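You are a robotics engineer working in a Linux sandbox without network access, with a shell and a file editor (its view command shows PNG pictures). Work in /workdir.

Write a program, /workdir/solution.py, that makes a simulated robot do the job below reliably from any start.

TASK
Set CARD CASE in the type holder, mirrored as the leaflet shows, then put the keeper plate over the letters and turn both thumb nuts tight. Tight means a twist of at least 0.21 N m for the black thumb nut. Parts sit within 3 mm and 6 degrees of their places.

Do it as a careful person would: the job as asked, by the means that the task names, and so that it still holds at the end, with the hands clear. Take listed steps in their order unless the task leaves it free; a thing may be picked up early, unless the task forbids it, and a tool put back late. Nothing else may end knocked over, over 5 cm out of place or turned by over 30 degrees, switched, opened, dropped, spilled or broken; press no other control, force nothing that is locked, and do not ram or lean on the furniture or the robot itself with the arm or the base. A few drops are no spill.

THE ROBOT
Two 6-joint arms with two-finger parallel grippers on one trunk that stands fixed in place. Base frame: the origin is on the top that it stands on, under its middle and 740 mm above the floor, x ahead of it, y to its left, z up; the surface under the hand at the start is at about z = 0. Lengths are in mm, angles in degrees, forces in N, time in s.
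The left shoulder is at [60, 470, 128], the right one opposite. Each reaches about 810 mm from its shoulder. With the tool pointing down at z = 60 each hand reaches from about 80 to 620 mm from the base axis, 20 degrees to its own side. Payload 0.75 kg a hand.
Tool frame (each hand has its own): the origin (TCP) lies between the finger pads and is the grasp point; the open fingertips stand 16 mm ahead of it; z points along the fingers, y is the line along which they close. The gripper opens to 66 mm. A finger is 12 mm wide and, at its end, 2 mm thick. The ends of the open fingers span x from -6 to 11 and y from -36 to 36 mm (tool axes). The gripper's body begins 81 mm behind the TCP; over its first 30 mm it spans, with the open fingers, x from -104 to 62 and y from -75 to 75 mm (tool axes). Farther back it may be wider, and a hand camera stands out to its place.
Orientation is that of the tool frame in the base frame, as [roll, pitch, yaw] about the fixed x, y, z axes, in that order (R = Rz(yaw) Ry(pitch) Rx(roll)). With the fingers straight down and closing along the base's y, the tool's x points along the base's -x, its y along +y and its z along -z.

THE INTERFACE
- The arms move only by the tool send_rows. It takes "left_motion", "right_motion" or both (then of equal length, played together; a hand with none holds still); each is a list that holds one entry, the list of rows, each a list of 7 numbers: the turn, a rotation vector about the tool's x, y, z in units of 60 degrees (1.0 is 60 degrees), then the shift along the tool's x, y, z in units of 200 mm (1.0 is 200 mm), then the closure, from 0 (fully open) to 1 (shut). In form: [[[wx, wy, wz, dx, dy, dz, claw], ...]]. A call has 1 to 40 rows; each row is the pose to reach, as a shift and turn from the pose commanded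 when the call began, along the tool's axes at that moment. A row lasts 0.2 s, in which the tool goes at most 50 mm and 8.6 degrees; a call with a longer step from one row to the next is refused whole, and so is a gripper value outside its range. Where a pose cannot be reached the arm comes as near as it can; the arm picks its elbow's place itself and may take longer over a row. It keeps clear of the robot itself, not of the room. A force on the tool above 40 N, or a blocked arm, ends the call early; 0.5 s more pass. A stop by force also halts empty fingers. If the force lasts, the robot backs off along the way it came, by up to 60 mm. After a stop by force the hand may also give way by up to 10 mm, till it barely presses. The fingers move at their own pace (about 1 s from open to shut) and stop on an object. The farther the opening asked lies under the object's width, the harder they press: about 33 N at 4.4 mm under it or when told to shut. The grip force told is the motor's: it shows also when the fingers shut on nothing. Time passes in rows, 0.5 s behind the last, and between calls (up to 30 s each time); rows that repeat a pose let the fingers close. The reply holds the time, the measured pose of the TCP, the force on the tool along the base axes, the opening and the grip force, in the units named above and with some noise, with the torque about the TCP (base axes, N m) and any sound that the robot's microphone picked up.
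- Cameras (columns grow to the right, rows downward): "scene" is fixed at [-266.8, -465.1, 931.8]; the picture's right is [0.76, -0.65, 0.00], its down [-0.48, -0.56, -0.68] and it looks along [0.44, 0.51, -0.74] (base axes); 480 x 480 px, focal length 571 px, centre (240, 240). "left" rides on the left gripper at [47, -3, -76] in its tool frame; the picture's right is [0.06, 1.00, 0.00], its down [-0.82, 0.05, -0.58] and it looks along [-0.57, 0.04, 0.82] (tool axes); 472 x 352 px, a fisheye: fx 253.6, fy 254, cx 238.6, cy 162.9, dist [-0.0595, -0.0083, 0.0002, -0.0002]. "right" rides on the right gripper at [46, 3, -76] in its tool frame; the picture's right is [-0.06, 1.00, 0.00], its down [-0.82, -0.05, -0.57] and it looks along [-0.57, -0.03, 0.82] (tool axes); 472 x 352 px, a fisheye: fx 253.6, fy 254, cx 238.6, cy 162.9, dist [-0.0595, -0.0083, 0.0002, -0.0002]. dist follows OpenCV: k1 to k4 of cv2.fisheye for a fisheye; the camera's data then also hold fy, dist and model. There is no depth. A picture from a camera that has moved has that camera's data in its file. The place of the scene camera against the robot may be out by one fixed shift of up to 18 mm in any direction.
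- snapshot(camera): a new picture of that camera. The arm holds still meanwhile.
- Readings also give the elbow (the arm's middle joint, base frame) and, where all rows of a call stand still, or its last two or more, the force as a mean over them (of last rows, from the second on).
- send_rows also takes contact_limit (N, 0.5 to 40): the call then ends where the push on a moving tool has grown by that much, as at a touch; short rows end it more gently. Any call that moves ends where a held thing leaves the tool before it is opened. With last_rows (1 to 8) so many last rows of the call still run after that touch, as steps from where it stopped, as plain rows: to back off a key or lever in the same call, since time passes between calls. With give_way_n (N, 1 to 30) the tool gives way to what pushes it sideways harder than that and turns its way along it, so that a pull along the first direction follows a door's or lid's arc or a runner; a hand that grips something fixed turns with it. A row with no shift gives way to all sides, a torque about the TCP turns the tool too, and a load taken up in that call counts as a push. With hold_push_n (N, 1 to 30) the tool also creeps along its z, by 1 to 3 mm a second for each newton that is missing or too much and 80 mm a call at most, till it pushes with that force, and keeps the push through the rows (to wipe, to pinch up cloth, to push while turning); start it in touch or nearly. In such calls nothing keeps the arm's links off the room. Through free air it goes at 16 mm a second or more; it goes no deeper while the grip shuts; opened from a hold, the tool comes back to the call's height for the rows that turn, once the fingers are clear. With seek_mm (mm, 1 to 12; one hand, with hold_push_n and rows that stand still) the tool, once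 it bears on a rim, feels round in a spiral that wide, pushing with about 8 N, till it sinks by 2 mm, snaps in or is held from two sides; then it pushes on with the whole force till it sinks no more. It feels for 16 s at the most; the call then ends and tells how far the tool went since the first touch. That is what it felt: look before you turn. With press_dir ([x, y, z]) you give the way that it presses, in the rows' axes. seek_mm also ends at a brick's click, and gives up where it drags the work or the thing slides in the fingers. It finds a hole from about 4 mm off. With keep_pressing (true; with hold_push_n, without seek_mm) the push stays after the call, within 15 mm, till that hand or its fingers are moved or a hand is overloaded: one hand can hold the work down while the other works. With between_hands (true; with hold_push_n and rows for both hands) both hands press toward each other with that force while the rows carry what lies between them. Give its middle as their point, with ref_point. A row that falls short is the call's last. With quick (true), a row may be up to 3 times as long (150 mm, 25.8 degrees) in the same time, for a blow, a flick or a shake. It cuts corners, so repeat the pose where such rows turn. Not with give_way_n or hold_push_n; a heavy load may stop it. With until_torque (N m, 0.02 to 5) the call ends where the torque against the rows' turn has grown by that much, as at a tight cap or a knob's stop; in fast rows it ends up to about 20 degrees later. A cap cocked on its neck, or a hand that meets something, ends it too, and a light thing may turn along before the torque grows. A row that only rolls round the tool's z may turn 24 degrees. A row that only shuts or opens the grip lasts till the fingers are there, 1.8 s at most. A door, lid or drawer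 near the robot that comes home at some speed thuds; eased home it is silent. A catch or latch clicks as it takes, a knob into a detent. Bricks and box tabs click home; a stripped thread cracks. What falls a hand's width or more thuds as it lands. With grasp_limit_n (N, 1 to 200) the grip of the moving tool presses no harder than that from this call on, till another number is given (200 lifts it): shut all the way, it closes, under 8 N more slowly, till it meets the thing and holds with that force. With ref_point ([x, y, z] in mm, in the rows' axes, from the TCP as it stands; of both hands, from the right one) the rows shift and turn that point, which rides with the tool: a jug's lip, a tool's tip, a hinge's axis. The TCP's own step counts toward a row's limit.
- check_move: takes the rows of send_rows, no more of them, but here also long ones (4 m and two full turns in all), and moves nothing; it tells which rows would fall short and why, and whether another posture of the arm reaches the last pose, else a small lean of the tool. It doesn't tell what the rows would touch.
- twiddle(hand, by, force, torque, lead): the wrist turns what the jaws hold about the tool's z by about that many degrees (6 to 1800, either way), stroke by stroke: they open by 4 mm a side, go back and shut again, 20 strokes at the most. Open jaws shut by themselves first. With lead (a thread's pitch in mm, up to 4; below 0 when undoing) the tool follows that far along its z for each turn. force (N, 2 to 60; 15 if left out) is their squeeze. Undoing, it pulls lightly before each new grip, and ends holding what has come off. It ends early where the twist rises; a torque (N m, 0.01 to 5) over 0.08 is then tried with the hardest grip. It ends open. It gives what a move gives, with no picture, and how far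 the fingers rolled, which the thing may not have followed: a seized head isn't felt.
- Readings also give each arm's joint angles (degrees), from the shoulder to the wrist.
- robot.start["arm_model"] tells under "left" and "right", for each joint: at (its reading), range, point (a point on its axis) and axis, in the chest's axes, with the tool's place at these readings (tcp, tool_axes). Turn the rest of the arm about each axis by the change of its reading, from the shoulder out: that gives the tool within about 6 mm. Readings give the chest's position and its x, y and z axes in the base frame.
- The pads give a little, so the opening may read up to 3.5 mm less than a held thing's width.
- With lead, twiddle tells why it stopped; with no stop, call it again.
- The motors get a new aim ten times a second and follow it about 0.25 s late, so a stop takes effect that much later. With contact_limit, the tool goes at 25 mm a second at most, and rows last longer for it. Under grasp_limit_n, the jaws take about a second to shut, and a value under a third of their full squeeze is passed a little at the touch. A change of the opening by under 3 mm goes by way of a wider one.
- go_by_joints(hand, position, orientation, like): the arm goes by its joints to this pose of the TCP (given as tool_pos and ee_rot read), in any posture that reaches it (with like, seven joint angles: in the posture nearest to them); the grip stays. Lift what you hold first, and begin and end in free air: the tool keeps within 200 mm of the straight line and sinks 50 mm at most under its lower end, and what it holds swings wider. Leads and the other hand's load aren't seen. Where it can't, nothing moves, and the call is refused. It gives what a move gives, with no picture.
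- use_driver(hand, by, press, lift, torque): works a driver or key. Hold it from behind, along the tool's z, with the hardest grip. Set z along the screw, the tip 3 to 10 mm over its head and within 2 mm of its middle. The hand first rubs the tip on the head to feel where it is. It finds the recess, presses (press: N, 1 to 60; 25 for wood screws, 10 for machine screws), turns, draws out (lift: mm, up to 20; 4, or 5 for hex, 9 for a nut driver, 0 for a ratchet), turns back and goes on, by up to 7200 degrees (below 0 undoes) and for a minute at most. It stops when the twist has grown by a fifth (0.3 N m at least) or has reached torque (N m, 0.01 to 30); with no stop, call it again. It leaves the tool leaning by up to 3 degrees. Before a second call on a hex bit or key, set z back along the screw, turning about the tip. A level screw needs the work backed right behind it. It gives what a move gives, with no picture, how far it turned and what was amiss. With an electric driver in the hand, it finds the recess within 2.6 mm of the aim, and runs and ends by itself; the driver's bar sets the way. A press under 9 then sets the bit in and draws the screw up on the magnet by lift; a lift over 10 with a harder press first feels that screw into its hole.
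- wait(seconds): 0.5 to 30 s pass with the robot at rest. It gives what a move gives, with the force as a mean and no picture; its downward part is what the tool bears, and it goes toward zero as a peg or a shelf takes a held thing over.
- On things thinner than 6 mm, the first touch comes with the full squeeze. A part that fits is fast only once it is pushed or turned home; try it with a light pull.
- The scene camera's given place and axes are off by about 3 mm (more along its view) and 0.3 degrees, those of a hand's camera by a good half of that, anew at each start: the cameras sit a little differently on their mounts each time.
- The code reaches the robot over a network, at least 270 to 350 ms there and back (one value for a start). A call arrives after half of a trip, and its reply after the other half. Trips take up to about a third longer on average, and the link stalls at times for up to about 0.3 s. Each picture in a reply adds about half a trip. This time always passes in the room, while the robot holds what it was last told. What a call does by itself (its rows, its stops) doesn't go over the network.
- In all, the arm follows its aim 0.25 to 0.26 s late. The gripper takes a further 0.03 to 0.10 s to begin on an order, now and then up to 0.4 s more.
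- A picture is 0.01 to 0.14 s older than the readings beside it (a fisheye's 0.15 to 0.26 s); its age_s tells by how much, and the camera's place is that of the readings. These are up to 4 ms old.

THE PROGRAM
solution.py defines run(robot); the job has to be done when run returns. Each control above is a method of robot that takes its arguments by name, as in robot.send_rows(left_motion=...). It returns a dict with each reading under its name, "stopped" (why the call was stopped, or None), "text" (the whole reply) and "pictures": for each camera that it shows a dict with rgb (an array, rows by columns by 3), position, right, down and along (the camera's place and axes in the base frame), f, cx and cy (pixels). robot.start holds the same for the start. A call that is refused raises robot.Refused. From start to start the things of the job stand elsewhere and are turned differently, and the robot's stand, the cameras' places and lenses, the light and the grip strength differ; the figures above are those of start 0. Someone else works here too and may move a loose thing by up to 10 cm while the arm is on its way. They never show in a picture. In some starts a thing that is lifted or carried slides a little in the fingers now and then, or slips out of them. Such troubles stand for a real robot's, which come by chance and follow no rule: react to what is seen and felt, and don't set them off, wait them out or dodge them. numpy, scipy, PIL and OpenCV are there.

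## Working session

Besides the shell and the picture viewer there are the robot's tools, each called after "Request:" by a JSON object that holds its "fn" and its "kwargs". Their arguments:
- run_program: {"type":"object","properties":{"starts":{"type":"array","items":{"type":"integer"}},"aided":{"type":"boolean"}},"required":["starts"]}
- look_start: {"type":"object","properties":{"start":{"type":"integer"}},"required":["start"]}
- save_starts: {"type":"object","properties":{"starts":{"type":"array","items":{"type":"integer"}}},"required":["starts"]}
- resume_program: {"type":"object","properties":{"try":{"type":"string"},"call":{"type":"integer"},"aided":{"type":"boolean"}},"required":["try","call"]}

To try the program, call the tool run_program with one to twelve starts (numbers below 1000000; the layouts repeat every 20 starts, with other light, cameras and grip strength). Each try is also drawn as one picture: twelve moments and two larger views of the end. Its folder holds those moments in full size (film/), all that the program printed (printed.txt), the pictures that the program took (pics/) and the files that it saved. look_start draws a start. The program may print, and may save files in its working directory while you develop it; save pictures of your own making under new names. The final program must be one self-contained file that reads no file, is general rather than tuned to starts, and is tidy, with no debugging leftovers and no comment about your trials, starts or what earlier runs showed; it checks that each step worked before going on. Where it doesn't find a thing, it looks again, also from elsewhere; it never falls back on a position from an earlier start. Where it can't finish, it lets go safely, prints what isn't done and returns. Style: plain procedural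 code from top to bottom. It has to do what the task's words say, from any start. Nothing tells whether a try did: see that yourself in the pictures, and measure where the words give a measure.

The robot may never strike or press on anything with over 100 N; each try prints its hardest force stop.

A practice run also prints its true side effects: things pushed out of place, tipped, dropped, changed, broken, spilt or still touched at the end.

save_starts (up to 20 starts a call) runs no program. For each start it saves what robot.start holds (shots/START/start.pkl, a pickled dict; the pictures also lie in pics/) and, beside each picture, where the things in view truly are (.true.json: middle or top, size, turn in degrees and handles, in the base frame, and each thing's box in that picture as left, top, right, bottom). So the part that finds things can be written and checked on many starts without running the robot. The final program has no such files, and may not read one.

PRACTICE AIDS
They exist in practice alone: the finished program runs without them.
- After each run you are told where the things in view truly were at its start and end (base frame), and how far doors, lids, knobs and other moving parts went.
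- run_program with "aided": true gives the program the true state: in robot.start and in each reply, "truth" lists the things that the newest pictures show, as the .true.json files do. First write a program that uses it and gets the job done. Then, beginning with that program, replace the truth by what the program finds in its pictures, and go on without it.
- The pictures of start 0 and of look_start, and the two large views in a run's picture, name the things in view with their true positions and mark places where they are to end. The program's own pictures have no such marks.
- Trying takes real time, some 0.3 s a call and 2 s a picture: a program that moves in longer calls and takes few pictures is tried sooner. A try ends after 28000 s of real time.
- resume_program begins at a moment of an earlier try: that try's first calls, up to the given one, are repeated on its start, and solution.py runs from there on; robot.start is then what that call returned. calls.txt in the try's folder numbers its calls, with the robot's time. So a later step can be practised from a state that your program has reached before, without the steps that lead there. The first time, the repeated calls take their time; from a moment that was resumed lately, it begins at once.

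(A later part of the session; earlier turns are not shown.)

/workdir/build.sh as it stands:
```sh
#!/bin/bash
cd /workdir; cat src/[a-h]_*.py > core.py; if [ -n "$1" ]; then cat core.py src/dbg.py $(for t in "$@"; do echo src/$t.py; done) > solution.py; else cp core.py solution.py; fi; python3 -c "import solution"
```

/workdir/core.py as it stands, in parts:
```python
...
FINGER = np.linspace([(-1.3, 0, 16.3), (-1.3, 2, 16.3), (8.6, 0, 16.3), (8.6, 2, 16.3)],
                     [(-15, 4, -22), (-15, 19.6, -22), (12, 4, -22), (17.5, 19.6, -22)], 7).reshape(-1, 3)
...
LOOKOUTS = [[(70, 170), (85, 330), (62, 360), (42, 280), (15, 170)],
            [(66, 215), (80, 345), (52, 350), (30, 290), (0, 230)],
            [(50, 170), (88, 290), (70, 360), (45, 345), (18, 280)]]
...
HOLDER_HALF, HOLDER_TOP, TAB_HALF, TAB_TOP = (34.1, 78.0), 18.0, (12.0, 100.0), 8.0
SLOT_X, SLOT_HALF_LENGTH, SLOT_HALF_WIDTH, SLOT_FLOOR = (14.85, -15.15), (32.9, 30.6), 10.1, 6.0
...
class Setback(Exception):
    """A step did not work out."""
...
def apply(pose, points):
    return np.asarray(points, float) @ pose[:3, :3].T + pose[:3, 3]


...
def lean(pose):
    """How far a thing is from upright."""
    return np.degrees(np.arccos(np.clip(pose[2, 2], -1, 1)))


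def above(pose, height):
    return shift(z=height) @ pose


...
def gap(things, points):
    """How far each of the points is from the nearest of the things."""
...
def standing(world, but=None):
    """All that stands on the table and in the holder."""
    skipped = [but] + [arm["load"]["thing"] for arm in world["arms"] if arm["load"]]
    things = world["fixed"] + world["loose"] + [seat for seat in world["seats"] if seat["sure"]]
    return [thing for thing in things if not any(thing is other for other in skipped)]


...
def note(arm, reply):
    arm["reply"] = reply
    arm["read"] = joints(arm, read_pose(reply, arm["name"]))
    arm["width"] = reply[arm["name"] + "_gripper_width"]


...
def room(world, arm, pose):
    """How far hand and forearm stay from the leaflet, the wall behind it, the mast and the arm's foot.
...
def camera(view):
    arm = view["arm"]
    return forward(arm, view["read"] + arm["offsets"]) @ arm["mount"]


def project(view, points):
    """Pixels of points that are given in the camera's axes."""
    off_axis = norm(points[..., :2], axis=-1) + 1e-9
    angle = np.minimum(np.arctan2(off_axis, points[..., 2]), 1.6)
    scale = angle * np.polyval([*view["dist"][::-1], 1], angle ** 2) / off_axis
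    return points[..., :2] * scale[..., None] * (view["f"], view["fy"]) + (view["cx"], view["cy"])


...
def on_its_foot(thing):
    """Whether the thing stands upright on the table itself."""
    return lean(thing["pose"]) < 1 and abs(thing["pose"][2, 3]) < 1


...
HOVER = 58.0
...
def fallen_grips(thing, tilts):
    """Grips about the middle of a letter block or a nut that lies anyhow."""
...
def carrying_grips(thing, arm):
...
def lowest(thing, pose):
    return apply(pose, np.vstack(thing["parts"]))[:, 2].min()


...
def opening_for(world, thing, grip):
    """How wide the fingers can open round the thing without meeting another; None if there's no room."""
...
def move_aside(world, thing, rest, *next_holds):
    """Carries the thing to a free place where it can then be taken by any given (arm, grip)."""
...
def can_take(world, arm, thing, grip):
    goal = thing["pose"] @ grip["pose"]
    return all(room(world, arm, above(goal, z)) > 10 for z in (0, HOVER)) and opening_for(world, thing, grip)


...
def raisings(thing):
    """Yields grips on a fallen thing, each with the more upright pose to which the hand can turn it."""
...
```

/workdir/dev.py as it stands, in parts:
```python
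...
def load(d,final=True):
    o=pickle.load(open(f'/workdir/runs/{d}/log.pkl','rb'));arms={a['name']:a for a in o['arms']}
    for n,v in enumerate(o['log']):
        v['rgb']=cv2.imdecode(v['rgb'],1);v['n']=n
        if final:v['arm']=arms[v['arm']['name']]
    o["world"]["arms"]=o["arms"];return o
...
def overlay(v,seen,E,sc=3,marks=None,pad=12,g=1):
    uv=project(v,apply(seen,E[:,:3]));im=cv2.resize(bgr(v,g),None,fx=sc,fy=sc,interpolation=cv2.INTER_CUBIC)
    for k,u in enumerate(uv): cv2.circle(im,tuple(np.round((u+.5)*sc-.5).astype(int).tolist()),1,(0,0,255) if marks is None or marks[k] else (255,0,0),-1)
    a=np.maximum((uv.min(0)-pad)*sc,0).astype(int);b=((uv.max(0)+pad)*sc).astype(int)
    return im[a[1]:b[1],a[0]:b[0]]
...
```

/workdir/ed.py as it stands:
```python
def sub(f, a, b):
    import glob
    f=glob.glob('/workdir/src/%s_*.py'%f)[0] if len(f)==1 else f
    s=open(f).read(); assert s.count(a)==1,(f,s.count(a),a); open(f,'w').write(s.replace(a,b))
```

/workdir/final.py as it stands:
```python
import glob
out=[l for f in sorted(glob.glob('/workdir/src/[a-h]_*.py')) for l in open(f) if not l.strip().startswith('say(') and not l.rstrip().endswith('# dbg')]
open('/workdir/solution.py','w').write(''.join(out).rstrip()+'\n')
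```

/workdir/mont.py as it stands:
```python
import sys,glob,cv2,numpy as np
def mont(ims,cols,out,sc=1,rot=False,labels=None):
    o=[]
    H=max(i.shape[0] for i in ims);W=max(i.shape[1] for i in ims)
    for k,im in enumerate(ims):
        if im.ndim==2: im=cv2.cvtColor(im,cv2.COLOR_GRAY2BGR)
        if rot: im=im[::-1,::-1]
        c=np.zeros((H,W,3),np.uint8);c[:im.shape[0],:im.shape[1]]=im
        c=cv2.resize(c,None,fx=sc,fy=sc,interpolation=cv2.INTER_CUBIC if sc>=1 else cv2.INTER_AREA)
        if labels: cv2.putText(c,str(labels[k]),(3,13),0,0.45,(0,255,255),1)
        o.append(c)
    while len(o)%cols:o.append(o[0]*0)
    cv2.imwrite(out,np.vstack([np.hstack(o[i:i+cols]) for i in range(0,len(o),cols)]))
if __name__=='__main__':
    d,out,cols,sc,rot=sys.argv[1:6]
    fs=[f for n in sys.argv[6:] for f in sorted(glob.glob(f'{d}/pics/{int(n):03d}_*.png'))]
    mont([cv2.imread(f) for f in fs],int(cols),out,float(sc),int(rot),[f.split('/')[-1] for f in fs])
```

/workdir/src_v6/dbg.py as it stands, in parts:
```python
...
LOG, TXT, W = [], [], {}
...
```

```bash
cd /workdir && cat src/g_*.py; python3 final.py; cp solution.py solution_v6.py; wc -l solution.py
```

```text
# ---------------------------------------------------------------------------------------------
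# The letters

def plan_seats(world):
    """The places of all parts in the order of setting; each row is filled from its far end."""
    holder, side = world["holder"], by_nearness(world, world["holder"])[0]["side"]
    seats = []
    for word, x, half in zip(WORDS, SLOT_X, SLOT_HALF_LENGTH):
        filled = 0.2 - half
        for rank, kind in enumerate(word[::side]):
            pose = holder @ shift(x, side * (filled + WIDTH[kind] / 2), SLOT_FLOOR) @ turn("z", -90)
            seats.append({**make_thing("letter", pose, kind), "last": rank == len(word) - 1})
            filled += WIDTH[kind]
    seats.append(make_thing("plate", above(holder, HOLDER_TOP)))
    for y in (STUD_Y, -STUD_Y):
        pose = shift(*apply(holder, (0, y, HOLDER_TOP + PLATE_THICK)))
        seats.append({**make_thing("nut", pose), "turned": 0.0, "tight": False})
    return seats


def part_for(world, arm, seat):
    """The loose thing for this seat that lies nearest to the arm."""
    things = [thing for thing in world["loose"] if (thing["sort"], thing["kind"]) == (seat["sort"], seat["kind"])]
    if not things:
        raise Setback(f"no {name_of(seat)} is to be seen")
    return min(things, key=lambda thing: norm(arm["shoulder"] - thing["pose"][:3, 3]))


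def name_of(thing):
    return f"letter {thing['kind']}" if thing["kind"] else thing["sort"]


def mark_set(world, seat):
    seat["sure"], world["loose"] = True, [thing for thing in world["loose"] if thing["sure"]]


def as_seen(world, view, seat):
    """The seat's pose, going by where this picture shows the holder."""
    if not fit_holder(view, world["holder"], 0):
        return seat["pose"]
    top = camera(view) @ view["holder"][0] @ shift(z=HOLDER_TOP)
    return level(top, top[2, 3] - HOLDER_TOP) @ inv(world["holder"]) @ seat["pose"]


def letter_offset(view, kind, pose):
    """How far along the slot the letter stands from the pose; None if it doesn't stand in the slot."""
    score, _, found = match_glyph(view, pose, kind, 10, [0])[0]
    along, across = (inv(pose) @ found)[:2, 3]
    say("seated?", kind, score, along, across)
    return abs(along) if score > 0.72 and abs(across) < 1.8 else None


def check_letter(world, views, seat):
    """Notes whether the pictures show the letter in its slot, and how far from its place."""
    gaps = [letter_offset(view, seat["kind"], as_seen(world, view, seat)) for view in views]
    seat["sure"] = None not in gaps
    seat["gap"] = min(gaps) if seat["sure"] else 0.0


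def check_rows(world):
    """Looks from two sides which letters stand in their places."""
    views = list(islice(peer(world, apply(world["holder"], (0, 0, 30)), 170, (15, 0, -15)), 2))
    for seat in world["seats"]:
        if seat["sort"] == "letter" and views:
            check_letter(world, views, seat)


def push_home(world, arm, seat, home, back):
    """Slides the held block along the slot till it meets its neighbour, lets go and looks."""
    along = -arm["side"] * seat["pose"][:2, 0]
    glide(arm, *(shift(*along * way, up) @ home for way, up in ((back, 2.5), (-3, 2.5), (-2, -0.5))),
          pace=2, free=False)
    let_go(arm, 8)
    check_letter(world, [look(arm)], seat)
    if not seat["sure"]:
        raise Setback("the letter does not stand in its place")


def close_up(world, seat):
    """Takes hold of a block that stands apart from its neighbour and slides it home."""
    arm = by_nearness(world, world["holder"])[0]
    home = seat["pose"] @ setting_grips(seat, arm)[0]["pose"]
    grip = shift(*-arm["side"] * seat["gap"] * seat["pose"][:2, 0]) @ home
    if not travel(world, arm, above(grip, HOVER), opening=2 * BODY_HALF + 8):
        raise Setback("there is no way to the holder")
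    settle(arm, above(grip, 18))
    glide(arm, grip, pace=4)
    set_fingers(arm, 0.0)
    push_home(world, arm, seat, home, seat["gap"])


def set_letter(world, seat):
    """Lowers the block, leaning a little, onto the slot's rim, slides it across till it drops in,
    and closes it up to its neighbour."""
    arm, rim = by_nearness(world, world["holder"])[0], HOLDER_TOP - SLOT_FLOOR
    fetch(world, part_for(world, arm, seat), arm, setting_grips)
    pose, held = seat["pose"], arm["load"]["held"]

    def at(across, back, up, tilt=3.5):
        return pose @ shift(-arm["side"] * back, across, up) @ turn("x", -tilt) @ inv(held)

    def height():
        say("  at", to_six(inv(pose) @ tool(arm) @ held)[[1, 0, 2, 3, 4, 5]] * (1, -arm["side"], 1, -1, 1, 1), np.array(arm["reply"][arm["name"] + "_wrist_force"]))
        return (inv(pose) @ tool(arm) @ held)[2, 3]

    if not travel(world, arm, at(-2, 5, 55)):
        raise Setback("there is no way to the holder")
    for attempt in range(4):
        glide(arm, at(-2, 5, 34))
        view = look(arm)
        pose, held = as_seen(world, view, seat), check_load(arm, view)
        settle(arm, at(-2, 5, 34), 2.0)
        glide(arm, at(-2, 5, rim + 3), pace=6)
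        settle(arm, at(-2, 5, rim + 3), 1.2)
        back = ((-2, -3, -4, -2) if seat["last"] else (7, 9, 5, 7))[attempt]
        glide(arm, at(-2, back, rim + 2), at(-2, back, rim - 3), pace=2, free=False)
        for across in (3, 6, 9):
            if height() < rim - 4.5:
                break
            follow(arm, line(arm, at(across - 5, back, rim - 3), at(across, back, rim - 6), 1.2), free=False)
        glide(arm, at(0.5, back, 1, 1), pace=2, free=False)
        if height() < 6:
            break
        glide(arm, above(tool(arm), 25))
    else:
        raise Setback("the letter does not go into the slot")
    push_home(world, arm, seat, at(0, 0, 0, 0), back)
    mark_set(world, seat)


# ---------------------------------------------------------------------------------------------
# The keeper plate

def lay_plate(world, seat):
    """Lowers the plate over both studs till it lies on the holder."""
    def ends(arm, hold):
        both = [seat["pose"] @ turn("z", yaw) for yaw in (0, 180)]
        both = [end for end in both if min(room(world, arm, above(end @ hold, z)) for z in (0, 70)) > 15]
        return sorted(both, key=lambda end: abs(joints(arm, end @ hold)[5]))

    def laying_grips(_, arm):
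        return [grip for grip in plate_grips((0, 20, -20)) if ends(arm, grip["pose"])]

    plate = part_for(world, world["arms"][0], seat)
    arms = [arm for arm in by_nearness(world, plate["pose"]) if laying_grips(plate, arm)]
    if not arms:
        raise Setback("there is no way to the holder")
    arm, studs = arms[0], STUD_TOP - HOLDER_TOP
    fetch(world, plate, arm, laying_grips)
    hold = inv(arm["load"]["held"])
    for end, aside in product(ends(arm, hold), (45, -45) if seat["pose"][0, 3] < 200 else (-45, 45)):
        if travel(world, arm, shift(aside, 0, 55) @ end @ hold, [end @ hold]):
            break
    else:
        raise Setback("there is no way to the holder")
    end = as_seen(world, look(arm), seat) @ inv(seat["pose"]) @ end
    glide(arm, above(end @ hold, 50), above(end @ hold, studs + 18))
    goal = end @ inv(check_load(arm))
    work_in(arm, goal, studs - 0.5, studs - 6, 3.0)
    for push, radius in ((8, 0), (6, 2), (-1, 0), (-1, 3), (-1, 4.5), (-1, 0)):
        if tool(arm)[2, 3] - goal[2, 3] > push + 3.5:
            glide(arm, above(goal, push), pace=2, free=False)
            follow(arm, [shift(x, y, push) @ goal for x, y in ring(radius)[::2 if radius else 32]], free=False)
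            say("plate down", tool(arm)[:3, 3] - goal[:3, 3])
    if tool(arm)[2, 3] - goal[2, 3] > 5:
        raise Setback("the plate does not go down")
    let_go(arm)
    if not plate_lies_flat(look(arm), seat):
        raise Setback("the plate does not lie flat on the holder")
    mark_set(world, seat)


def tip_over(world, plate):
    """Nudges the plate that stands on its edge onto its face, toward the side with more room."""
    middle = apply(plate["pose"], (0, 0, plate["middle"]))
    across = turn("z", heading(plate["pose"][:, 2]))[:3, 0]
    push = max((28 * across, -28 * across), key=lambda way: gap(standing(world, plate), middle + way))
    plate["sure"] = False
    for arm, swing, tilt in product(by_nearness(world, plate["pose"]), (90, -90, 0, 180), (0, -20, 20)):
        hand = above(shift(*middle), 20) @ downward(heading(push) + swing, tilt) @ shift(*-FINGERTIP)
        begin, end = shift(*-push) @ hand, shift(*push) @ hand
        if travel(world, arm, above(begin, HOVER), [begin, end], 0.0):
            return glide(arm, begin, end, above(end, HOVER), pace=4, free=False)
    raise Setback("the plate is out of reach")


def plate_lies_flat(view, seat):
    pose, share = fit_plate(view, seat["pose"], 0, (2, 2, 4, 3, 3, 2))
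    say("plate laid", share, to_six(inv(seat["pose"]) @ pose))
    return share > 0.3 and norm(pose[:3, 3] - seat["pose"][:3, 3]) < 3.5 and lean(pose) < 2.5


# ---------------------------------------------------------------------------------------------
# The thumb nuts

def twist(arm):
    """The torque with which the last joint turns."""
    return abs(forward(arm, arm["read"])[:3, 2] @ arm["reply"][arm["name"] + "_torque"])


def roll(arm, to, pace=20.0, **options):
    """Turns the last joint alone to a reading. Returns whether it got there."""
    goal = np.r_[arm["aim"][:5], to]
    return send(arm, np.linspace(arm["aim"], goal, 2 + int(abs(to - arm["aim"][5]) / pace))[1:], **options)


def nut_height(view, seat):
    """How far above the plate a nut sits on the stud; None if there is none."""
    pose, share = max((fit_nut(view, above(seat["pose"], z), 0, (0.5, 0.5, 5, 0.01, 0.01, 0.01)) for z in (0, 6)),
                      key=lambda fit: fit[1])
    say("nut", share, pose[:3, 3] - seat["pose"][:3, 3])
    return pose[2, 3] - seat["pose"][2, 3] if share > 0.4 else None


def over_nut(arm, seat):
    """The tool's pose, rolled as it is now, with the fingertips beside the nut on its stud."""
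    height = NUT_WAIST + 0.5 + FINGERTIP[2] + max(0.0, THREAD_LENGTH - seat["turned"] * PITCH / 360)
    q = joints(arm, above(seat["pose"], height) @ downward(0))
    return forward(arm, np.r_[q[:5], arm["read"][5] + arm["offsets"][5]])


def roll_range(world, arm, seat):
    """The widest range of the last joint in which the hand can turn over the stud."""
    q, limits = joints(arm, over_nut(arm, seat)), []
    for way in (-1, 1):
        poses = [forward(arm, np.r_[q[:5], way * angle + arm["offsets"][5]]) for angle in range(0, 161, 10)]
        count = ([room(world, arm, pose) > 18 for pose in poses] + [False]).index(False)
        while count > 3 and not allowed(arm, poses[:count]):
            count -= 1
        limits.append(way * 10.0 * max(count - 2, 3))
    return limits


def release_nut(arm, seat, angle):
    """Opens the fingers, keeping them round the nut, and rolls back to the angle."""
    set_fingers(arm, 2 * NUT_RADIUS + 10)
    settle(arm, over_nut(arm, seat), 2.0)
    roll(arm, angle)


def take_hold(arm, seat, angle, squeeze):
    release_nut(arm, seat, angle)
    settle(arm, over_nut(arm, seat))
    set_fingers(arm, 2 * NUT_RADIUS - 10, grasp_limit_n=squeeze)
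    say("hold", tool(arm)[:3, 3] - over_nut(arm, seat)[:3, 3], arm["width"], arm["reply"][arm["name"] + "_grasp_force"])
    if abs(arm["width"] + 1 - 2 * NUT_RADIUS) > 2.5:
        raise Setback("the nut is not on the stud")


def stroke(arm, seat, low, high):
    """Turns the nut on by one stroke of the wrist, slowly near the plate. Returns whether it ran freely."""
    take_hold(arm, seat, low, 18)
    left = 360 * THREAD_LENGTH / PITCH - 60 - seat["turned"]
    angle, pace = (left, 20) if left > 30 else (190, 5)
    free = roll(arm, min(high, low + angle), pace, until_torque=0.14)
    seat["turned"] += arm["read"][5] - low
    say("stroke", low, high, seat["turned"], free, twist(arm), apart(tool(arm), seat["pose"]))
    return free and twist(arm) < 0.2 and apart(tool(arm), seat["pose"]) < 4


def wrench(arm, seat, angle):
    """Turns the nut on in small steps with the firmest grip. Returns the greatest twist that it took."""
    take_hold(arm, seat, angle, 200)
    twists = [0.0]
    while len(twists) < (14 if max(twists) > 0.06 else 4) and max(twists) < TIGHT + 0.12:
        if not roll(arm, arm["aim"][5] + 3) or apart(tool(arm), seat["pose"]) > 7:
            break
        twists.append(twist(arm) - WRIST_FRICTION)
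    say("  twists", np.array(twists) + WRIST_FRICTION, apart(tool(arm), seat["pose"]))
    return max(twists)


def start_nut(world, seat):
    """Sets a nut on the stud and turns it; it stays in the fingers till a pull shows that the thread has taken."""
    arm, tip = by_nearness(world, seat["pose"])[0], STUD_TOP - seat["pose"][2, 3]
    fetch(world, part_for(world, arm, seat), arm, nut_grips)
    upright = seat["pose"] @ downward(inward(arm, seat["pose"]))
    if not travel(world, arm, above(upright @ shift(*-check_load(arm)[:3, 3]), 40)):
        raise Setback("there is no way to the holder")
    low, high = roll_range(world, arm, seat)
    upright = upright @ turn("z", max(low, high - 240) + arm["offsets"][5])
    for _ in range(3):
        glide(arm, above(upright @ shift(*-arm["load"]["held"][:3, 3]), 24))
        work_in(arm, upright @ shift(*-check_load(arm)[:3, 3]), tip, tip - 7)
        begin = arm["read"][5]
        roll(arm, high, 12, until_torque=0.25)
        seat["turned"], start = arm["read"][5] - begin, tool(arm)
        follow(arm, line(arm, start, above(start, 8), 2), free=False)
        say("pull", tool(arm)[2, 3] - start[2, 3], arm["width"], seat["turned"], start[:3, 3] - seat["pose"][:3, 3])
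        if arm["width"] < 2 * NUT_RADIUS - 4:
            raise Setback("the nut has left the fingers")
        if tool(arm)[2, 3] - start[2, 3] < 4.5:
            arm["load"] = None
            return mark_set(world, seat)
        glide(arm, above(start, 14), pace=3, free=False)
    raise Setback("the nut does not take the thread")


def tighten_nut(world, seat):
    """Runs the nut down and tightens it. The margin asked over TIGHT shrinks while the fingers slip."""
    arm = by_nearness(world, seat["pose"])[0]
    if apart(tool(arm), seat["pose"]) > 10:
        hover = above(seat["pose"], 80) @ downward(inward(arm, seat["pose"]))
        if not travel(world, arm, hover, opening=2 * NUT_RADIUS + 10):
            raise Setback("there is no way to the holder")
        settle(arm, above(over_nut(arm, seat), 20))
        glide(arm, over_nut(arm, seat), pace=4)
    (low, high), twists = roll_range(world, arm, seat), []
    for _ in range(12 + int(2500 / (high - low))):
        seated = twists and twists[-1] > 0.15
        if seated or not stroke(arm, seat, low, high):
            twists.append(wrench(arm, seat, -10.0 - 11 * len(twists) % 20))
            seat["tight"] = max(twists) > TIGHT + 0.02 + 0.1 / len(twists)
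            if seat["tight"]:
                break
    release_nut(arm, seat, 0.0)
    glide(arm, above(tool(arm), HOVER))
    if not seat["tight"] or (nut_height(look(arm), seat) or 0) > 4.5:
        seat["tight"] = False
        raise Setback("the nut does not get tight on the plate")


1777 solution.py
```

```bash
cd /workdir && cat > w1.py <<'E'
from dev import *
for s in (404,406,407,410):
    o=load(f'028_start{s}'); w=o['world']
    for t in w['loose']:
        if t['sort']=='letter' and not on_its_foot(t):
            P=inv(w['holder'])@t['pose']
            print(s,t['kind'],t['width'],'in holder',P[:3,3],'z axis',P[:3,2],'x axis',P[:3,0],'lean',lean(P), 'holder',w['holder'][:2,3])
            print(' seats',[(x['kind'],x['sure']) for x in w['seats'][:8]])
E
python3 w1.py; for s in 404 406 407 410; do grep -n -A14 "DROP set_letter" runs/028_start$s/say.txt | tail -0; tail -4 runs/028_start$s/say.txt | cut -c1-220; done
```

```text
404 None 15.4 in holder [111.41 -18.5   11.4 ] z axis [ 0.98  0.06 -0.18] x axis [-0.04  0.99  0.12] lean 100.18972348229224 holder [328.8   -0.29]
 seats [('D', True), ('R', False), ('A', False), ('C', False), ('E', False), ('S', False), ('A', False), ('C', False)]
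406 None 15.4 in holder [ 8.62 19.74 15.35] z axis [0.76 0.1  0.64] x axis [ 0.65 -0.03 -0.76] lean 50.023795722455965 holder [229.34  99.87]
 seats [('C', True), ('A', False), ('R', False), ('D', False), ('C', False), ('A', False), ('S', False), ('E', False)]
407 None 15.4 in holder [-7.47  0.38 15.09] z axis [-0.82 -0.01  0.57] x axis [ 0.01 -1.    0.  ] lean 55.00000000000001 holder [222.99  47.16]
 seats [('C', True), ('A', False), ('R', False), ('D', False), ('C', False), ('A', False), ('S', False), ('E', False)]
410 None 17.2 in holder [-20.79   2.05  15.06] z axis [0.73 0.   0.69] x axis [ 0.68 -0.1  -0.72] lean 46.53330374547365 holder [337.52  92.75]
 seats [('C', True), ('A', True), ('R', True), ('D', True), ('C', True), ('A', False), ('S', False), ('E', False)]
[501 p160 961s] read nut 0.5 0.9 0.94 [445.62   4.93]
[501 p160 961s]    examined True TRUE black thumb nut [446.0, 6.0, 8.0] 104.0 0
[501 p160 961s] [('plate', 481, -309, 11, 0), ('P', 314, -226, 0, 0), ('C', 412, -113, 0, 0), ('A', 377, -36, 0, 0), ('E', 347, 156, 0, 0), ('C', 140, 164, 0, 0), ('A', 206, 190, 0, 0), ('N', 410, 235, 0, 0), ('S', 430, 
[501 p160 961s] SETBACK the letter is out of reach 
[370 p124 735s] read nut 0.86 0.93 1.01 [156.55 306.67]
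[370 p124 735s]    examined True TRUE black thumb nut [153.0, 305.0, 8.0] -67.0 0
[370 p124 735s] [('plate', 148, -257, 13, 0), ('P', 212, -126, 0, 0), ('A', 247, -101, 0, 0), ('C', 350, -40, 0, 0), ('E', 272, 54, 0, 0), ('D', 313, 57, 0, 0), ('S', 400, 73, 0, 0), ('R', 305, 103, 0, 0), ('N', 314, 333
[370 p124 735s] SETBACK the letter is out of reach 
[411 p131 823s] read nut 0.84 0.9 0.99 [331.71  78.44]
[411 p131 823s]    examined True TRUE black thumb nut [339.0, 83.0, 8.0] 145.0 0
[411 p131 823s] [('plate', 124, -298, 13, 0), ('P', 205, -178, 0, 0), ('A', 160, -176, 0, 0), ('C', 265, -135, 0, 0), ('D', 110, 48, 0, 0), ('S', 68, 92, 0, 0), ('R', 156, 257, 0, 0), ('N', 305, 281, 0, 0), ('E', 229, 29
[411 p131 823s] SETBACK the letter is out of reach 
[754 p198 1517s] read nut 0.61 0.92 1.03 [438.18 218.28]
[754 p198 1517s]    examined True TRUE black thumb nut [428.0, 228.0, 8.0] -31.0 0
[754 p198 1517s] [('plate', 334, -233, 14, 0), ('P', 318, -132, 0, 0), ('S', 253, -70, 0, 0), ('E', 137, 299, 0, 0), ('N', 421, 326, 0, 0), ('letter', 317, 95, 15, 47), ('nut', 493, 112, 0, 0), ('nut', 438, 218, 0, 0)]
[754 p198 1517s] SETBACK the letter is out of reach 
```

```bash
cd /workdir && cat > w2.py <<'E'
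from dev import *
ims=[]
for s in (404,406,407,410):
    o=load(f'028_start{s}'); w=o['world']
    for t in w['loose']:
        if t['sort']=='letter' and not on_its_foot(t):
            c=apply(t['pose'],(0,0,13))
            vs=[v for v in o['log'][-40:] if norm(project(v,apply(inv(camera(v)),c))-(238,130))<45 and norm(camera(v)[:3,3]-c)<200][-3:]
            for v in vs:
                seen=inv(camera(v))@t['pose']
                im=overlay(v,seen,np.vstack(t['parts']),sc=4,pad=22,g=.7)
                ims.append(cv2.resize(im,(360,360)))
            while len(ims)%3: ims.append(np.zeros((360,360,3),np.uint8))
            for arm in w['arms']:
                gs=fallen_grips(t,(0,-15,15,-30))
                print(s,arm['name'],[(round(min(room(w,arm,above(t['pose']@g['pose'],z)) for z in (0,HOVER))),opening_for(w,t,g)) for g in gs])
cv2.imwrite('cmp.png',np.vstack([np.hstack(ims[i:i+3]) for i in range(0,len(ims),3)]))
E
python3 w2.py
```

```text
404 left [(-100, None), (-100, None), (-100, None), (-100, None), (-100, None), (-100, None), (-100, None), (-100, None)]
404 right [(8, None), (47, None), (45, None), (-100, None), (-100, None), (61, None), (56, None), (-100, None)]
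406 left [(138, None), (144, None), (158, None), (151, None), (104, None), (116, None), (118, None), (126, None)]
406 right [(-100, None), (-100, None), (-100, None), (-100, None), (-100, None), (-100, None), (-100, None), (-100, None)]
407 left [(79, None), (128, None), (107, None), (91, None), (44, None), (94, None), (116, None), (44, None)]
407 right [(79, None), (123, None), (107, None), (78, None), (44, None), (94, None), (116, None), (33, None)]
410 left [(157, None), (198, None), (194, None), (172, None), (125, None), (175, None), (177, None), (147, None)]
410 right [(-100, None), (-100, None), (-100, None), (-100, None), (-100, None), (-100, None), (-100, None), (-100, None)]
```

View /workdir/cmp.png

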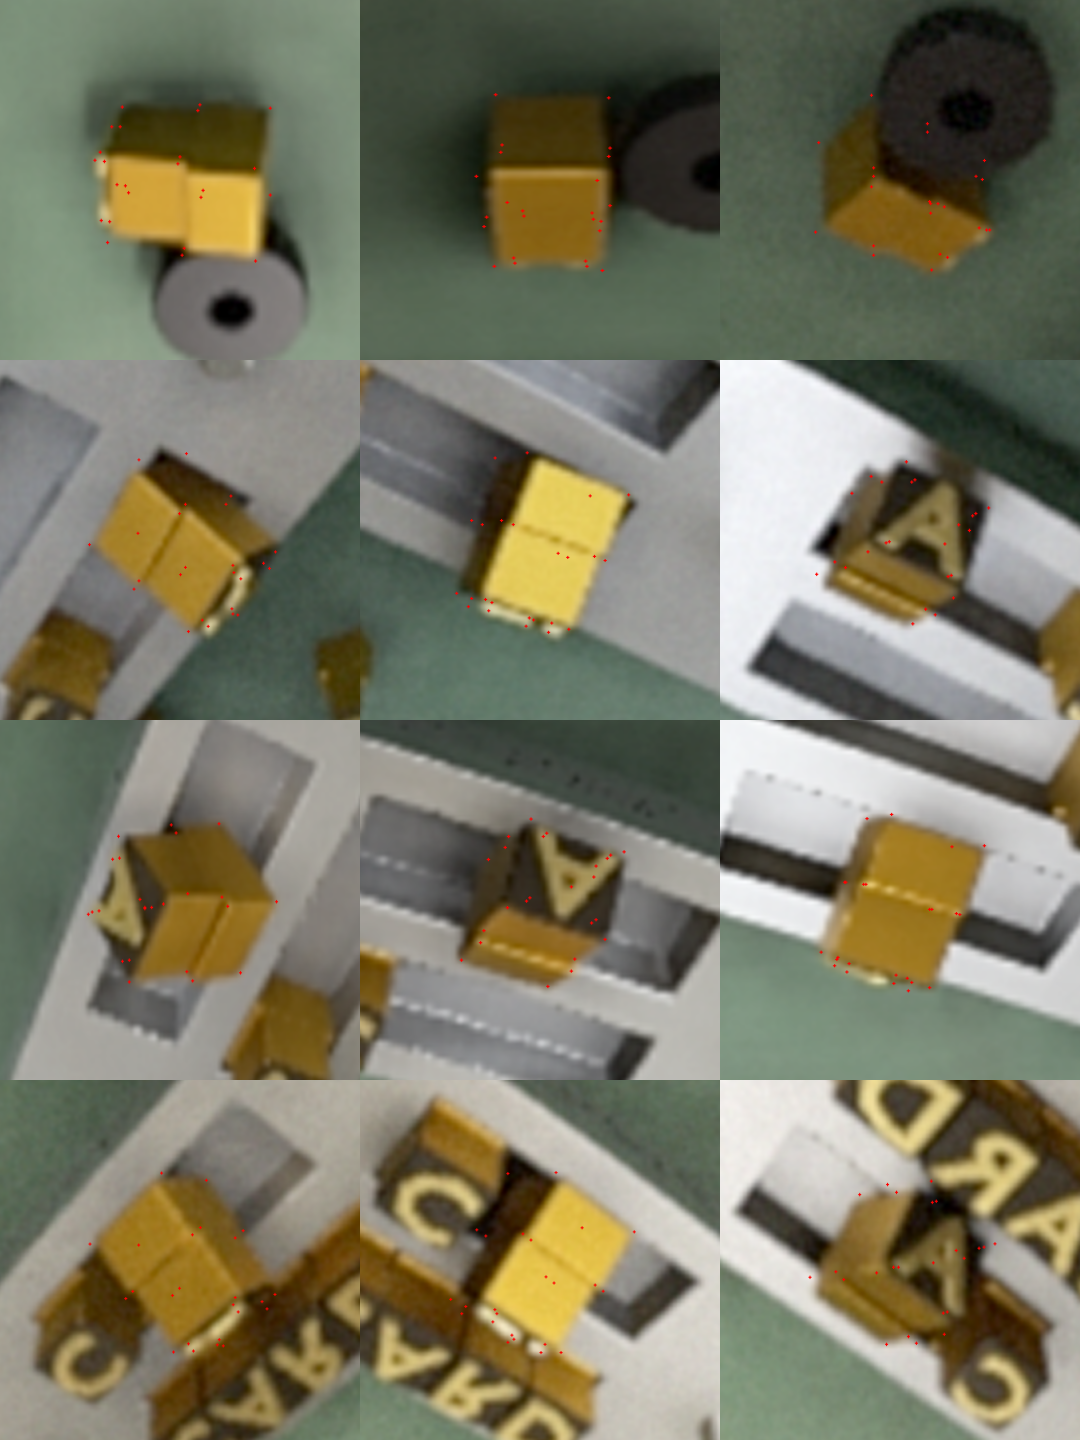

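```bash
cd /workdir && python3 - <<'E'
from ed import sub
sub('f','''    pose, grips = thing["pose"], []
    if thing["sort"] == "letter":
        height, across''','''    pose, grips, floor = thing["pose"], [], lowest(thing, thing["pose"])
    if floor > SLOT_FLOOR - 2:
        floor = max(floor, HOLDER_TOP)
    if thing["sort"] == "letter":
        height, across''')
sub('f','max(0.0, lowest(thing, pose) + 1.8 - apply(hand, FINGER[:4])[:, 2].min()))','max(0.0, floor + 1.8 - apply(hand, FINGER[:4])[:, 2].min()))')
E
cat src/[a-h]_*.py > core.py; cat > w3.py <<'E'
from dev import *
def clr(world,thing,grip,op):
    finger = FINGER + (0, op / 2, 0)
    points = apply(thing["pose"] @ grip["pose"], np.vstack([finger, finger * (1, -1, 1)]))
    return min((round(float(gap([t], points).min()),1),t['kind'] or t['sort']) for t in standing(world, thing))
for s in (404,406,407,410):
    o=load(f'028_start{s}'); w=o['world']
    for t in w['loose']:
        if t['sort']=='letter' and not on_its_foot(t):
            print(s,lowest(t,t['pose']))
            gs=fallen_grips(t,(0,-15,15,-30))
            print([(opening_for(w,t,g),clr(w,t,g,g['width']+6)) for g in gs])
            ways=list(raisings(t)); print(len(ways),[sum(bool(can_take(w,a,t,g)) for g,_ in ways) for a in w['arms']])
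E
python3 w3.py
```

```text
404 -1.2906335191361542
[(None, (0.0, 'nut')), (None, (0.0, 'nut')), (None, (0.0, 'nut')), (None, (0.0, 'nut')), (None, (0.0, 'nut')), (None, (0.0, 'nut')), (None, (0.0, 'nut')), (None, (0.0, 'nut'))]
18 [0, 0]
406 8.68516025647509
[(None, (0.8, 'holder')), (None, (0.6, 'holder')), (None, (0.8, 'holder')), (None, (0.6, 'holder')), (None, (0.8, 'holder')), (None, (0.6, 'holder')), (None, (0.8, 'holder')), (None, (0.6, 'holder'))]
63 [0, 0]
407 7.310790717455768
[(27.4, (1.8, 'holder')), (27.4, (1.8, 'holder')), (27.4, (1.8, 'holder')), (27.4, (1.8, 'holder')), (27.4, (1.8, 'holder')), (27.4, (1.8, 'holder')), (27.4, (1.8, 'holder')), (27.4, (1.8, 'holder'))]
57 [51, 45]
410 8.139160156893267
[(None, (0.1, 'C')), (None, (0.0, 'C')), (None, (0.0, 'C')), (None, (0.0, 'C')), (None, (0.2, 'C')), (None, (0.0, 'C')), (None, (0.0, 'C')), (None, (0.0, 'C'))]
69 [0, 0]
```

```bash
cd /workdir && python3 - <<'E'
from ed import sub
sub('f','floor = max(floor, HOLDER_TOP)','floor = max(floor, HOLDER_TOP + 1.5)')
sub('f','''def opening_for(world, thing, grip):
    """How wide the fingers can open round the thing without meeting another; None if there's no room."""''','''def opening_for(thing, grip, others):
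    """How wide the fingers can open round the thing without meeting the others; None if there's no room."""''')
sub('f','if gap(standing(world, thing), points).min() > 1.5 and','if gap(others, points).min() > 1.5 and')
sub('f','''thing["pose"] @ grip["pose"], opening_for(world, thing, grip)''','''thing["pose"] @ grip["pose"], opening_for(thing, grip, standing(world, thing))''')
sub('f','''    return all(room(world, arm, above(goal, z)) > 10 for z in (0, HOVER)) and opening_for(world, thing, grip)
''','''    return (all(room(world, arm, above(goal, z)) > 10 for z in (0, HOVER))
            and opening_for(thing, grip, standing(world, thing)))
''')
sub('f','''def stand_up(world, thing):''','''def make_room(world, thing, grips):
    """If one block or nut stands in the way of all the grips on a fallen thing, carries that one off."""
    others, plate = standing(world, thing), world["seats"][-3]
    if any(opening_for(thing, grip, others) for grip in grips):
        return
    for other in others:
        movable = other["sort"] in ("letter", "nut") and (on_its_foot(other) or not plate["sure"])
        rest = [each for each in others if each is not other]
        if movable and any(opening_for(thing, grip, rest) for grip in grips):
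            other["sure"] = False
            world["loose"] = [each for each in world["loose"] if each is not other]
            move_aside(world, dict(other), np.eye(4))
            raise Setback(f"a {other['sort']} stood in the way")


def stand_up(world, thing):''')
sub('f','''            break
        for arm, (grip, raised) in product''','''            break
        make_room(world, thing, [grip for grip, _ in ways])
        for arm, (grip, raised) in product''')
E
grep -n "opening_for" src/[a-h]_*.py; cat src/[a-h]_*.py > core.py
cat > w4.py <<'E'
from dev import *
def ma(world,t,rest,*a):
    print(' move',t['kind'],t['sort'],t['pose'][:3,3],[sum(bool(can_take(world,a,t,g)) for g in carrying_grips(t,a)) for a in world['arms']])
core.move_aside=ma
for s in (404,406,407,410):
    o=load(f'028_start{s}'); w=o['world']
    for t in w['loose']:
        if t['sort']=='letter' and not on_its_foot(t):
            ways=list(raisings(t))
            try: make_room(w,t,[g for g,_ in ways])
            except Setback as e: print(e)
            print(s,len(ways),[sum(bool(can_take(w,a,t,g)) for g,_ in ways) for a in w['arms']])
E
python3 w4.py
cat > src/t10.py <<'E'
def saved(robot):
    import glob
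    def dist(d): return abs(float(open(d + '/calls.txt').read().split('\n')[-2].split()[1]) - robot.start['clock'])
    d = min(glob.glob('/workdir/runs/028_start*'), key=dist)
    return pickle.load(open(d + '/log.pkl', 'rb'))
def make_arm(robot, name, side):
    W['saved'] = W.get('saved') or saved(robot)
    arm = dict(next(a for a in W['saved']['arms'] if a['name'] == name), robot=robot, lookouts=cycle(LOOKOUTS))
    note(arm, robot.start)
    return arm
def get_ready(world):
    world.update(W['saved']['world'], dropped=True)
    raise Setback('test')
E
./build.sh full t10; for s in 404 406 407 410; do tail -1 runs/028_start$s/calls.txt | cut -c1-80; done
```

```text
src/f_handle.py:83:def opening_for(thing, grip, others):
src/f_handle.py:106:        goal, opening = thing["pose"] @ grip["pose"], opening_for(thing, grip, standing(world, thing))
src/f_handle.py:198:            and opening_for(thing, grip, standing(world, thing)))
src/f_handle.py:227:    if any(opening_for(thing, grip, others) for grip in grips):
src/f_handle.py:232:        if movable and any(opening_for(thing, grip, rest) for grip in grips):
 move None nut [445.62   4.93  -0.  ] [5, 3]
a nut stood in the way
404 18 [0, 0]
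406 63 [63, 0]
407 57 [51, 45]
 move C letter [322.01  70.39   6.  ] [8, 3]
a letter stood in the way
410 69 [57, 0]
503 969.7 s send_rows
372 741.8 s send_rows
413 830.8 s send_rows
756 1524.3 s send_rows
```

Request:
{"fn": "resume_program", "kwargs": {"try": "028_start406", "call": 372, "aided": true}}

```text
start 406: the program ran to its end; ended at 1931 s after 631 calls; force stops 0; side effects: none; picture: runs/029_start406/film.png
truly, at the start (base frame, mm): brass letter c block middle [249.0, 294.0, 13.0], turned -120.0 degrees; brass letter a block middle [311.0, 153.0, 13.0], turned -27.0 degrees; brass letter r block middle [305.0, 105.0, 13.0], turned 146.0 degrees; brass letter d block middle [314.0, 59.0, 13.0], turned 157.0 degrees; brass letter c block middle [351.0, -39.0, 13.0], turned -152.0 degrees; brass letter a block middle [250.0, -100.0, 13.0], turned -149.0 degrees; brass letter s block middle [401.0, 78.0, 13.0], turned -46.0 degrees; brass letter e block middle [274.0, 55.0, 13.0], turned -158.0 degrees; blue keeper plate middle [152.0, -257.0, 18.0], turned 10.0 degrees; black thumb nut middle [43.0, 245.0, 8.0], turned -139.0 degrees; black thumb nut middle [153.0, 305.0, 8.0], turned -67.0 degrees; brass letter n block middle [310.0, 335.0, 13.0], turned -94.0 degrees; brass letter p block middle [215.0, -125.0, 13.0], turned -85.0 degrees; leaflet middle [544.0, 122.0, 133.0], turned -95.0 degrees; plate rest middle [152.0, -257.0, 7.0], turned -81.0 degrees
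truly, at the end (base frame, mm): brass letter c block middle [245.0, 75.0, 19.0], turned -90.0 degrees; brass letter a block middle [245.0, 91.0, 19.0], turned -90.0 degrees; brass letter r block middle [245.0, 107.0, 19.0], turned -90.0 degrees; brass letter d block middle [245.0, 124.0, 19.0], turned -90.0 degrees; brass letter c block middle [215.0, 77.0, 19.0], turned -90.0 degrees; brass letter a block middle [215.0, 94.0, 19.0], turned -91.0 degrees; brass letter s block middle [215.0, 109.0, 19.0], turned -91.0 degrees; brass letter e block middle [215.0, 123.0, 19.0], turned -90.0 degrees; blue keeper plate middle [229.0, 101.0, 22.0], turned -90.0 degrees; black thumb nut middle [230.0, 40.0, 34.0], turned -44.0 degrees; black thumb nut middle [230.0, 160.0, 34.0], turned 2.0 degrees; brass letter n block middle [310.0, 335.0, 13.0], turned -94.0 degrees; plate rest middle [151.0, -257.0, 7.0], turned -81.0 degrees
```

Request:
{"fn": "resume_program", "kwargs": {"try": "028_start404", "call": 503, "aided": true}}

```text
start 404: the program ran to its end; ended at 2447 s after 782 calls; force stops 0; side effects: none; picture: runs/030_start404/film.png
truly, at the start (base frame, mm): brass letter c block middle [141.0, 164.0, 13.0], turned -102.0 degrees; brass letter a block middle [207.0, 190.0, 13.0], turned 99.0 degrees; brass letter r block middle [385.0, 176.0, 13.0], turned 151.0 degrees; brass letter d block middle [175.0, -183.0, 13.0], turned -177.0 degrees; brass letter c block middle [413.0, -112.0, 13.0], turned -87.0 degrees; brass letter a block middle [378.0, -35.0, 13.0], turned 172.0 degrees; brass letter s block middle [430.0, 300.0, 13.0], turned 160.0 degrees; brass letter e block middle [347.0, 156.0, 13.0], turned -24.0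 degrees; blue keeper plate middle [483.0, -308.0, 18.0], turned 29.0 degrees; black thumb nut middle [264.0, -49.0, 8.0], turned -88.0 degrees; black thumb nut middle [446.0, 6.0, 8.0], turned 104.0 degrees; brass letter p block middle [315.0, -225.0, 13.0], turned -85.0 degrees; brass letter n block middle [410.0, 235.0, 13.0], turned -94.0 degrees; leaflet middle [609.0, 21.0, 133.0], turned -86.0 degrees; plate rest middle [483.0, -308.0, 7.0], turned -62.0 degrees
truly, at the end (base frame, mm): brass letter c block middle [315.0, -21.0, 19.0], turned -90.0 degrees; brass letter a block middle [315.0, -5.0, 19.0], turned -90.0 degrees; brass letter r block middle [345.0, 9.0, 19.0], turned -90.0 degrees; brass letter d block middle [345.0, 25.0, 19.0], turned -90.0 degrees; brass letter c block middle [345.0, -24.0, 19.0], turned -90.0 degrees; brass letter a block middle [345.0, -7.0, 19.0], turned -90.0 degrees; brass letter s block middle [315.0, 11.0, 19.0], turned -90.0 degrees; brass letter e block middle [315.0, 24.0, 19.0], turned -90.0 degrees; blue keeper plate middle [331.0, 1.0, 22.0], turned 90.0 degrees; black thumb nut middle [330.0, -60.0, 34.0], turned -34.0 degrees; black thumb nut middle [330.0, 60.0, 34.0], turned 122.0 degrees; brass letter p block middle [315.0, -225.0, 13.0], turned -85.0 degrees; plate rest middle [482.0, -308.0, 7.0], turned -62.0 degrees; brass letter n block middle [410.0, 235.0, 13.0], turned -94.0 degrees
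```

Request:
{"fn": "resume_program", "kwargs": {"try": "028_start410", "call": 756, "aided": true}}

```text
start 410: the program ran to its end; ended at 2459 s after 505 calls; force stops 0; side effects: none; picture: runs/031_start410/film.png
truly, at the start (base frame, mm): brass letter c block middle [125.0, 258.0, 13.0], turned 30.0 degrees; brass letter a block middle [270.0, 11.0, 13.0], turned 155.0 degrees; brass letter r block middle [247.0, 249.0, 13.0], turned -1.0 degrees; brass letter d block middle [430.0, 70.0, 13.0], turned 118.0 degrees; brass letter c block middle [134.0, -67.0, 13.0], turned 70.0 degrees; brass letter a block middle [458.0, -46.0, 13.0], turned -160.0 degrees; brass letter s block middle [249.0, -65.0, 13.0], turned 35.0 degrees; brass letter e block middle [126.0, 303.0, 13.0], turned -34.0 degrees; blue keeper plate middle [332.0, -226.0, 18.0], turned -11.0 degrees; black thumb nut middle [428.0, 228.0, 8.0], turned -31.0 degrees; black thumb nut middle [481.0, 122.0, 8.0], turned -15.0 degrees; brass letter p block middle [315.0, -125.0, 13.0], turned -85.0 degrees; plate rest middle [332.0, -226.0, 7.0], turned -102.0 degrees; brass letter n block middle [410.0, 335.0, 13.0], turned -94.0 degrees; leaflet middle [642.0, 118.0, 133.0], turned -84.0 degrees
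truly, at the end (base frame, mm): brass letter c block middle [345.0, 75.0, 19.0], turned -90.0 degrees; brass letter a block middle [345.0, 91.0, 19.0], turned -90.0 degrees; brass letter r block middle [345.0, 108.0, 19.0], turned -90.0 degrees; brass letter d block middle [345.0, 124.0, 19.0], turned -90.0 degrees; brass letter c block middle [315.0, 77.0, 19.0], turned -90.0 degrees; brass letter a block middle [315.0, 94.0, 19.0], turned -90.0 degrees; brass letter s block middle [315.0, 109.0, 19.0], turned -90.0 degrees; brass letter e block middle [315.0, 123.0, 19.0], turned -90.0 degrees; blue keeper plate middle [330.0, 100.0, 22.0], turned 90.0 degrees; black thumb nut middle [330.0, 160.0, 34.0], turned 24.0 degrees; black thumb nut middle [330.0, 40.0, 34.0], turned 37.0 degrees; brass letter n block middle [410.0, 335.0, 13.0], turned -94.0 degrees; plate rest middle [332.0, -226.0, 7.0], turned -102.0 degrees
```

```bash
cd /workdir; for r in 029_start406 030_start404 031_start410; do echo == $r; grep -E "SETBACK|raise|relay|STOP|twists" runs/$r/say.txt | cut -c1-170; cat runs/$r/printed.txt; done; cp -r src src_v7; python3 final.py; cp solution.py solution_v7.py; wc -l solution.py; awk 'length>116' solution.py | wc -l; grep -nE "say\(|dbg|W\[|open\(|pickle|truth|traceback" solution.py; python3 -m pyflakes solution.py 2>&1 | head; python3 - <<'E'
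import ast,re
s=open('/workdir/solution.py').read();t=ast.parse(s)
names=[n.name for n in t.body if isinstance(n,(ast.FunctionDef,ast.ClassDef))]+[x.id for n in t.body if isinstance(n,ast.Assign) for tg in n.targets for x in ast.walk(tg) if isinstance(x,ast.Name)]
print('unused',[n for n in names if len(re.findall(r'\b'+n+r'\b',s))<2])
E
python3 -c "import solution"; grep -n "#" solution.py | grep -v -- "-----"
```

```text
== 029_start406
[0 p0 0s] SETBACK test 
[52 p18 847s] raise left [170. 240.   0.] 0.0
[97 p23 930s] relay left [215. 270. -30.]
[173 p31 1076s] relay right [320.   0. -60.]
[221 p36 1171s] relay right [170. -30. -90.]
[271 p42 1260s] relay left [230. 285. -60.]
[292 p45 1297s] relay left [230. 285. -90.]
[456 p62 1644s] send_rows STOP stopped in row 14 (left hand): the torque grew by the amount asked; the commanded pose is now the measured one []
[476 p62 1668s]   twists [0.12 0.19 0.18 0.16 0.18 0.27 0.27 0.33 0.35 0.39 0.42 0.33 0.34 0.25] 2.34
[500 p62 1698s]   twists [0.12 0.21 0.28 0.37 0.29 0.3  0.26 0.25 0.17 0.18 0.13 0.08 0.25 0.35] 1.37
[589 p67 1874s] send_rows STOP stopped in row 16 (left hand): the torque grew by the amount asked; the commanded pose is now the measured one []
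[605 p67 1893s]   twists [0.12 0.36 0.33 0.33 0.28 0.3  0.28 0.24 0.19 0.14 0.23 0.25 0.37 0.44] 0.71
[625 p67 1918s]   twists [0.12 0.23 0.2  0.19 0.18 0.32 0.36 0.4  0.43 0.41 0.4  0.27 0.28 0.34] 4.16
== 030_start404
[0 p0 0s] SETBACK test 
[63 p22 1082s] relay left [230. 285.   0.]
[71 p23 1098s] SETBACK a nut stood in the way 
[128 p39 1205s] relay right [ 230.47 -271.84   -5.92]
[162 p45 1283s] raise right [ 231.74 -282.17    2.39] 14.5
[280 p58 1497s] relay left [ 200.    0. -120.]
[334 p64 1609s] relay left [ 200.    0. -120.]
[379 p69 1698s] relay left [ 170.    0. -120.]
[421 p74 1788s] relay left [ 170.    0. -120.]
[618 p88 2177s] send_rows STOP stopped in row 16 (left hand): the torque grew by the amount asked; the commanded pose is now the measured one []
[642 p88 2205s]   twists [0.12 0.3  0.26 0.24 0.19 0.29 0.29 0.38 0.39 0.42 0.39 0.36 0.36 0.33] 2.38
[655 p88 2221s]   twists [0.12 0.27 0.32 0.37 0.53] 0.55
[739 p93 2390s] send_rows STOP stopped in row 19 (right hand): the torque grew by the amount asked; the commanded pose is now the measured one []
[759 p93 2413s]   twists [0.12 0.27 0.21 0.16 0.23 0.27 0.35 0.4  0.42 0.44 0.41 0.39 0.33 0.32] 2.91
[773 p93 2431s]   twists [0.12 0.28 0.38 0.49] 0.45
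== 031_start410
[0 p0 0s] SETBACK test 
[56 p19 1639s] relay left [215. 270. -60.]
[66 p20 1655s] SETBACK a letter stood in the way 
[127 p37 1767s] raise left [155. 225.   0.] 0.0
[359 p61 2212s] send_rows STOP stopped in row 17 (left hand): the torque grew by the amount asked; the commanded pose is now the measured one []
[374 p61 2231s]   twists [0.12 0.25 0.31 0.3  0.22 0.41 0.34 0.39 0.46] 1.1
[461 p66 2401s] send_rows STOP stopped in row 21 (left hand): the torque grew by the amount asked; the commanded pose is now the measured one []
[478 p66 2421s]   twists [0.12 0.24 0.29 0.18 0.24 0.34 0.33 0.39 0.4  0.33 0.36 0.4  0.26 0.25] 3.28
[499 p66 2446s]   twists [0.12 0.36 0.44 0.35 0.34 0.29 0.18 0.28 0.29 0.27 0.42 0.1  0.26 0.32] 3.76
1796 solution.py
0
python3.13: No module named pyflakes
unused ['run']
16:# The arm.
39:# The holder: x across its slots and away from the robot, y along them.
45:# The letter blocks: x along the row, y toward the head of the (mirrored) letter.
70:# The keeper plate (axes as the holder's) and the thumb nuts.
75:TIGHT, WRIST_FRICTION = 0.21, 0.12  # N m
77:# The leaflet: x from its front foot toward its back.
86:# Geometry
233:# Moving
450:# Seeing
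624:# Getting to know the arms and the table
766:# Finding the things
820:    if kind == "N" and pose[1, 0] > 0:  # It reads the same either way up, so keep to one way.
1079:# Handling
1360:# The letters
1488:# The keeper plate
1548:# The thumb nuts
1673:# The job
```

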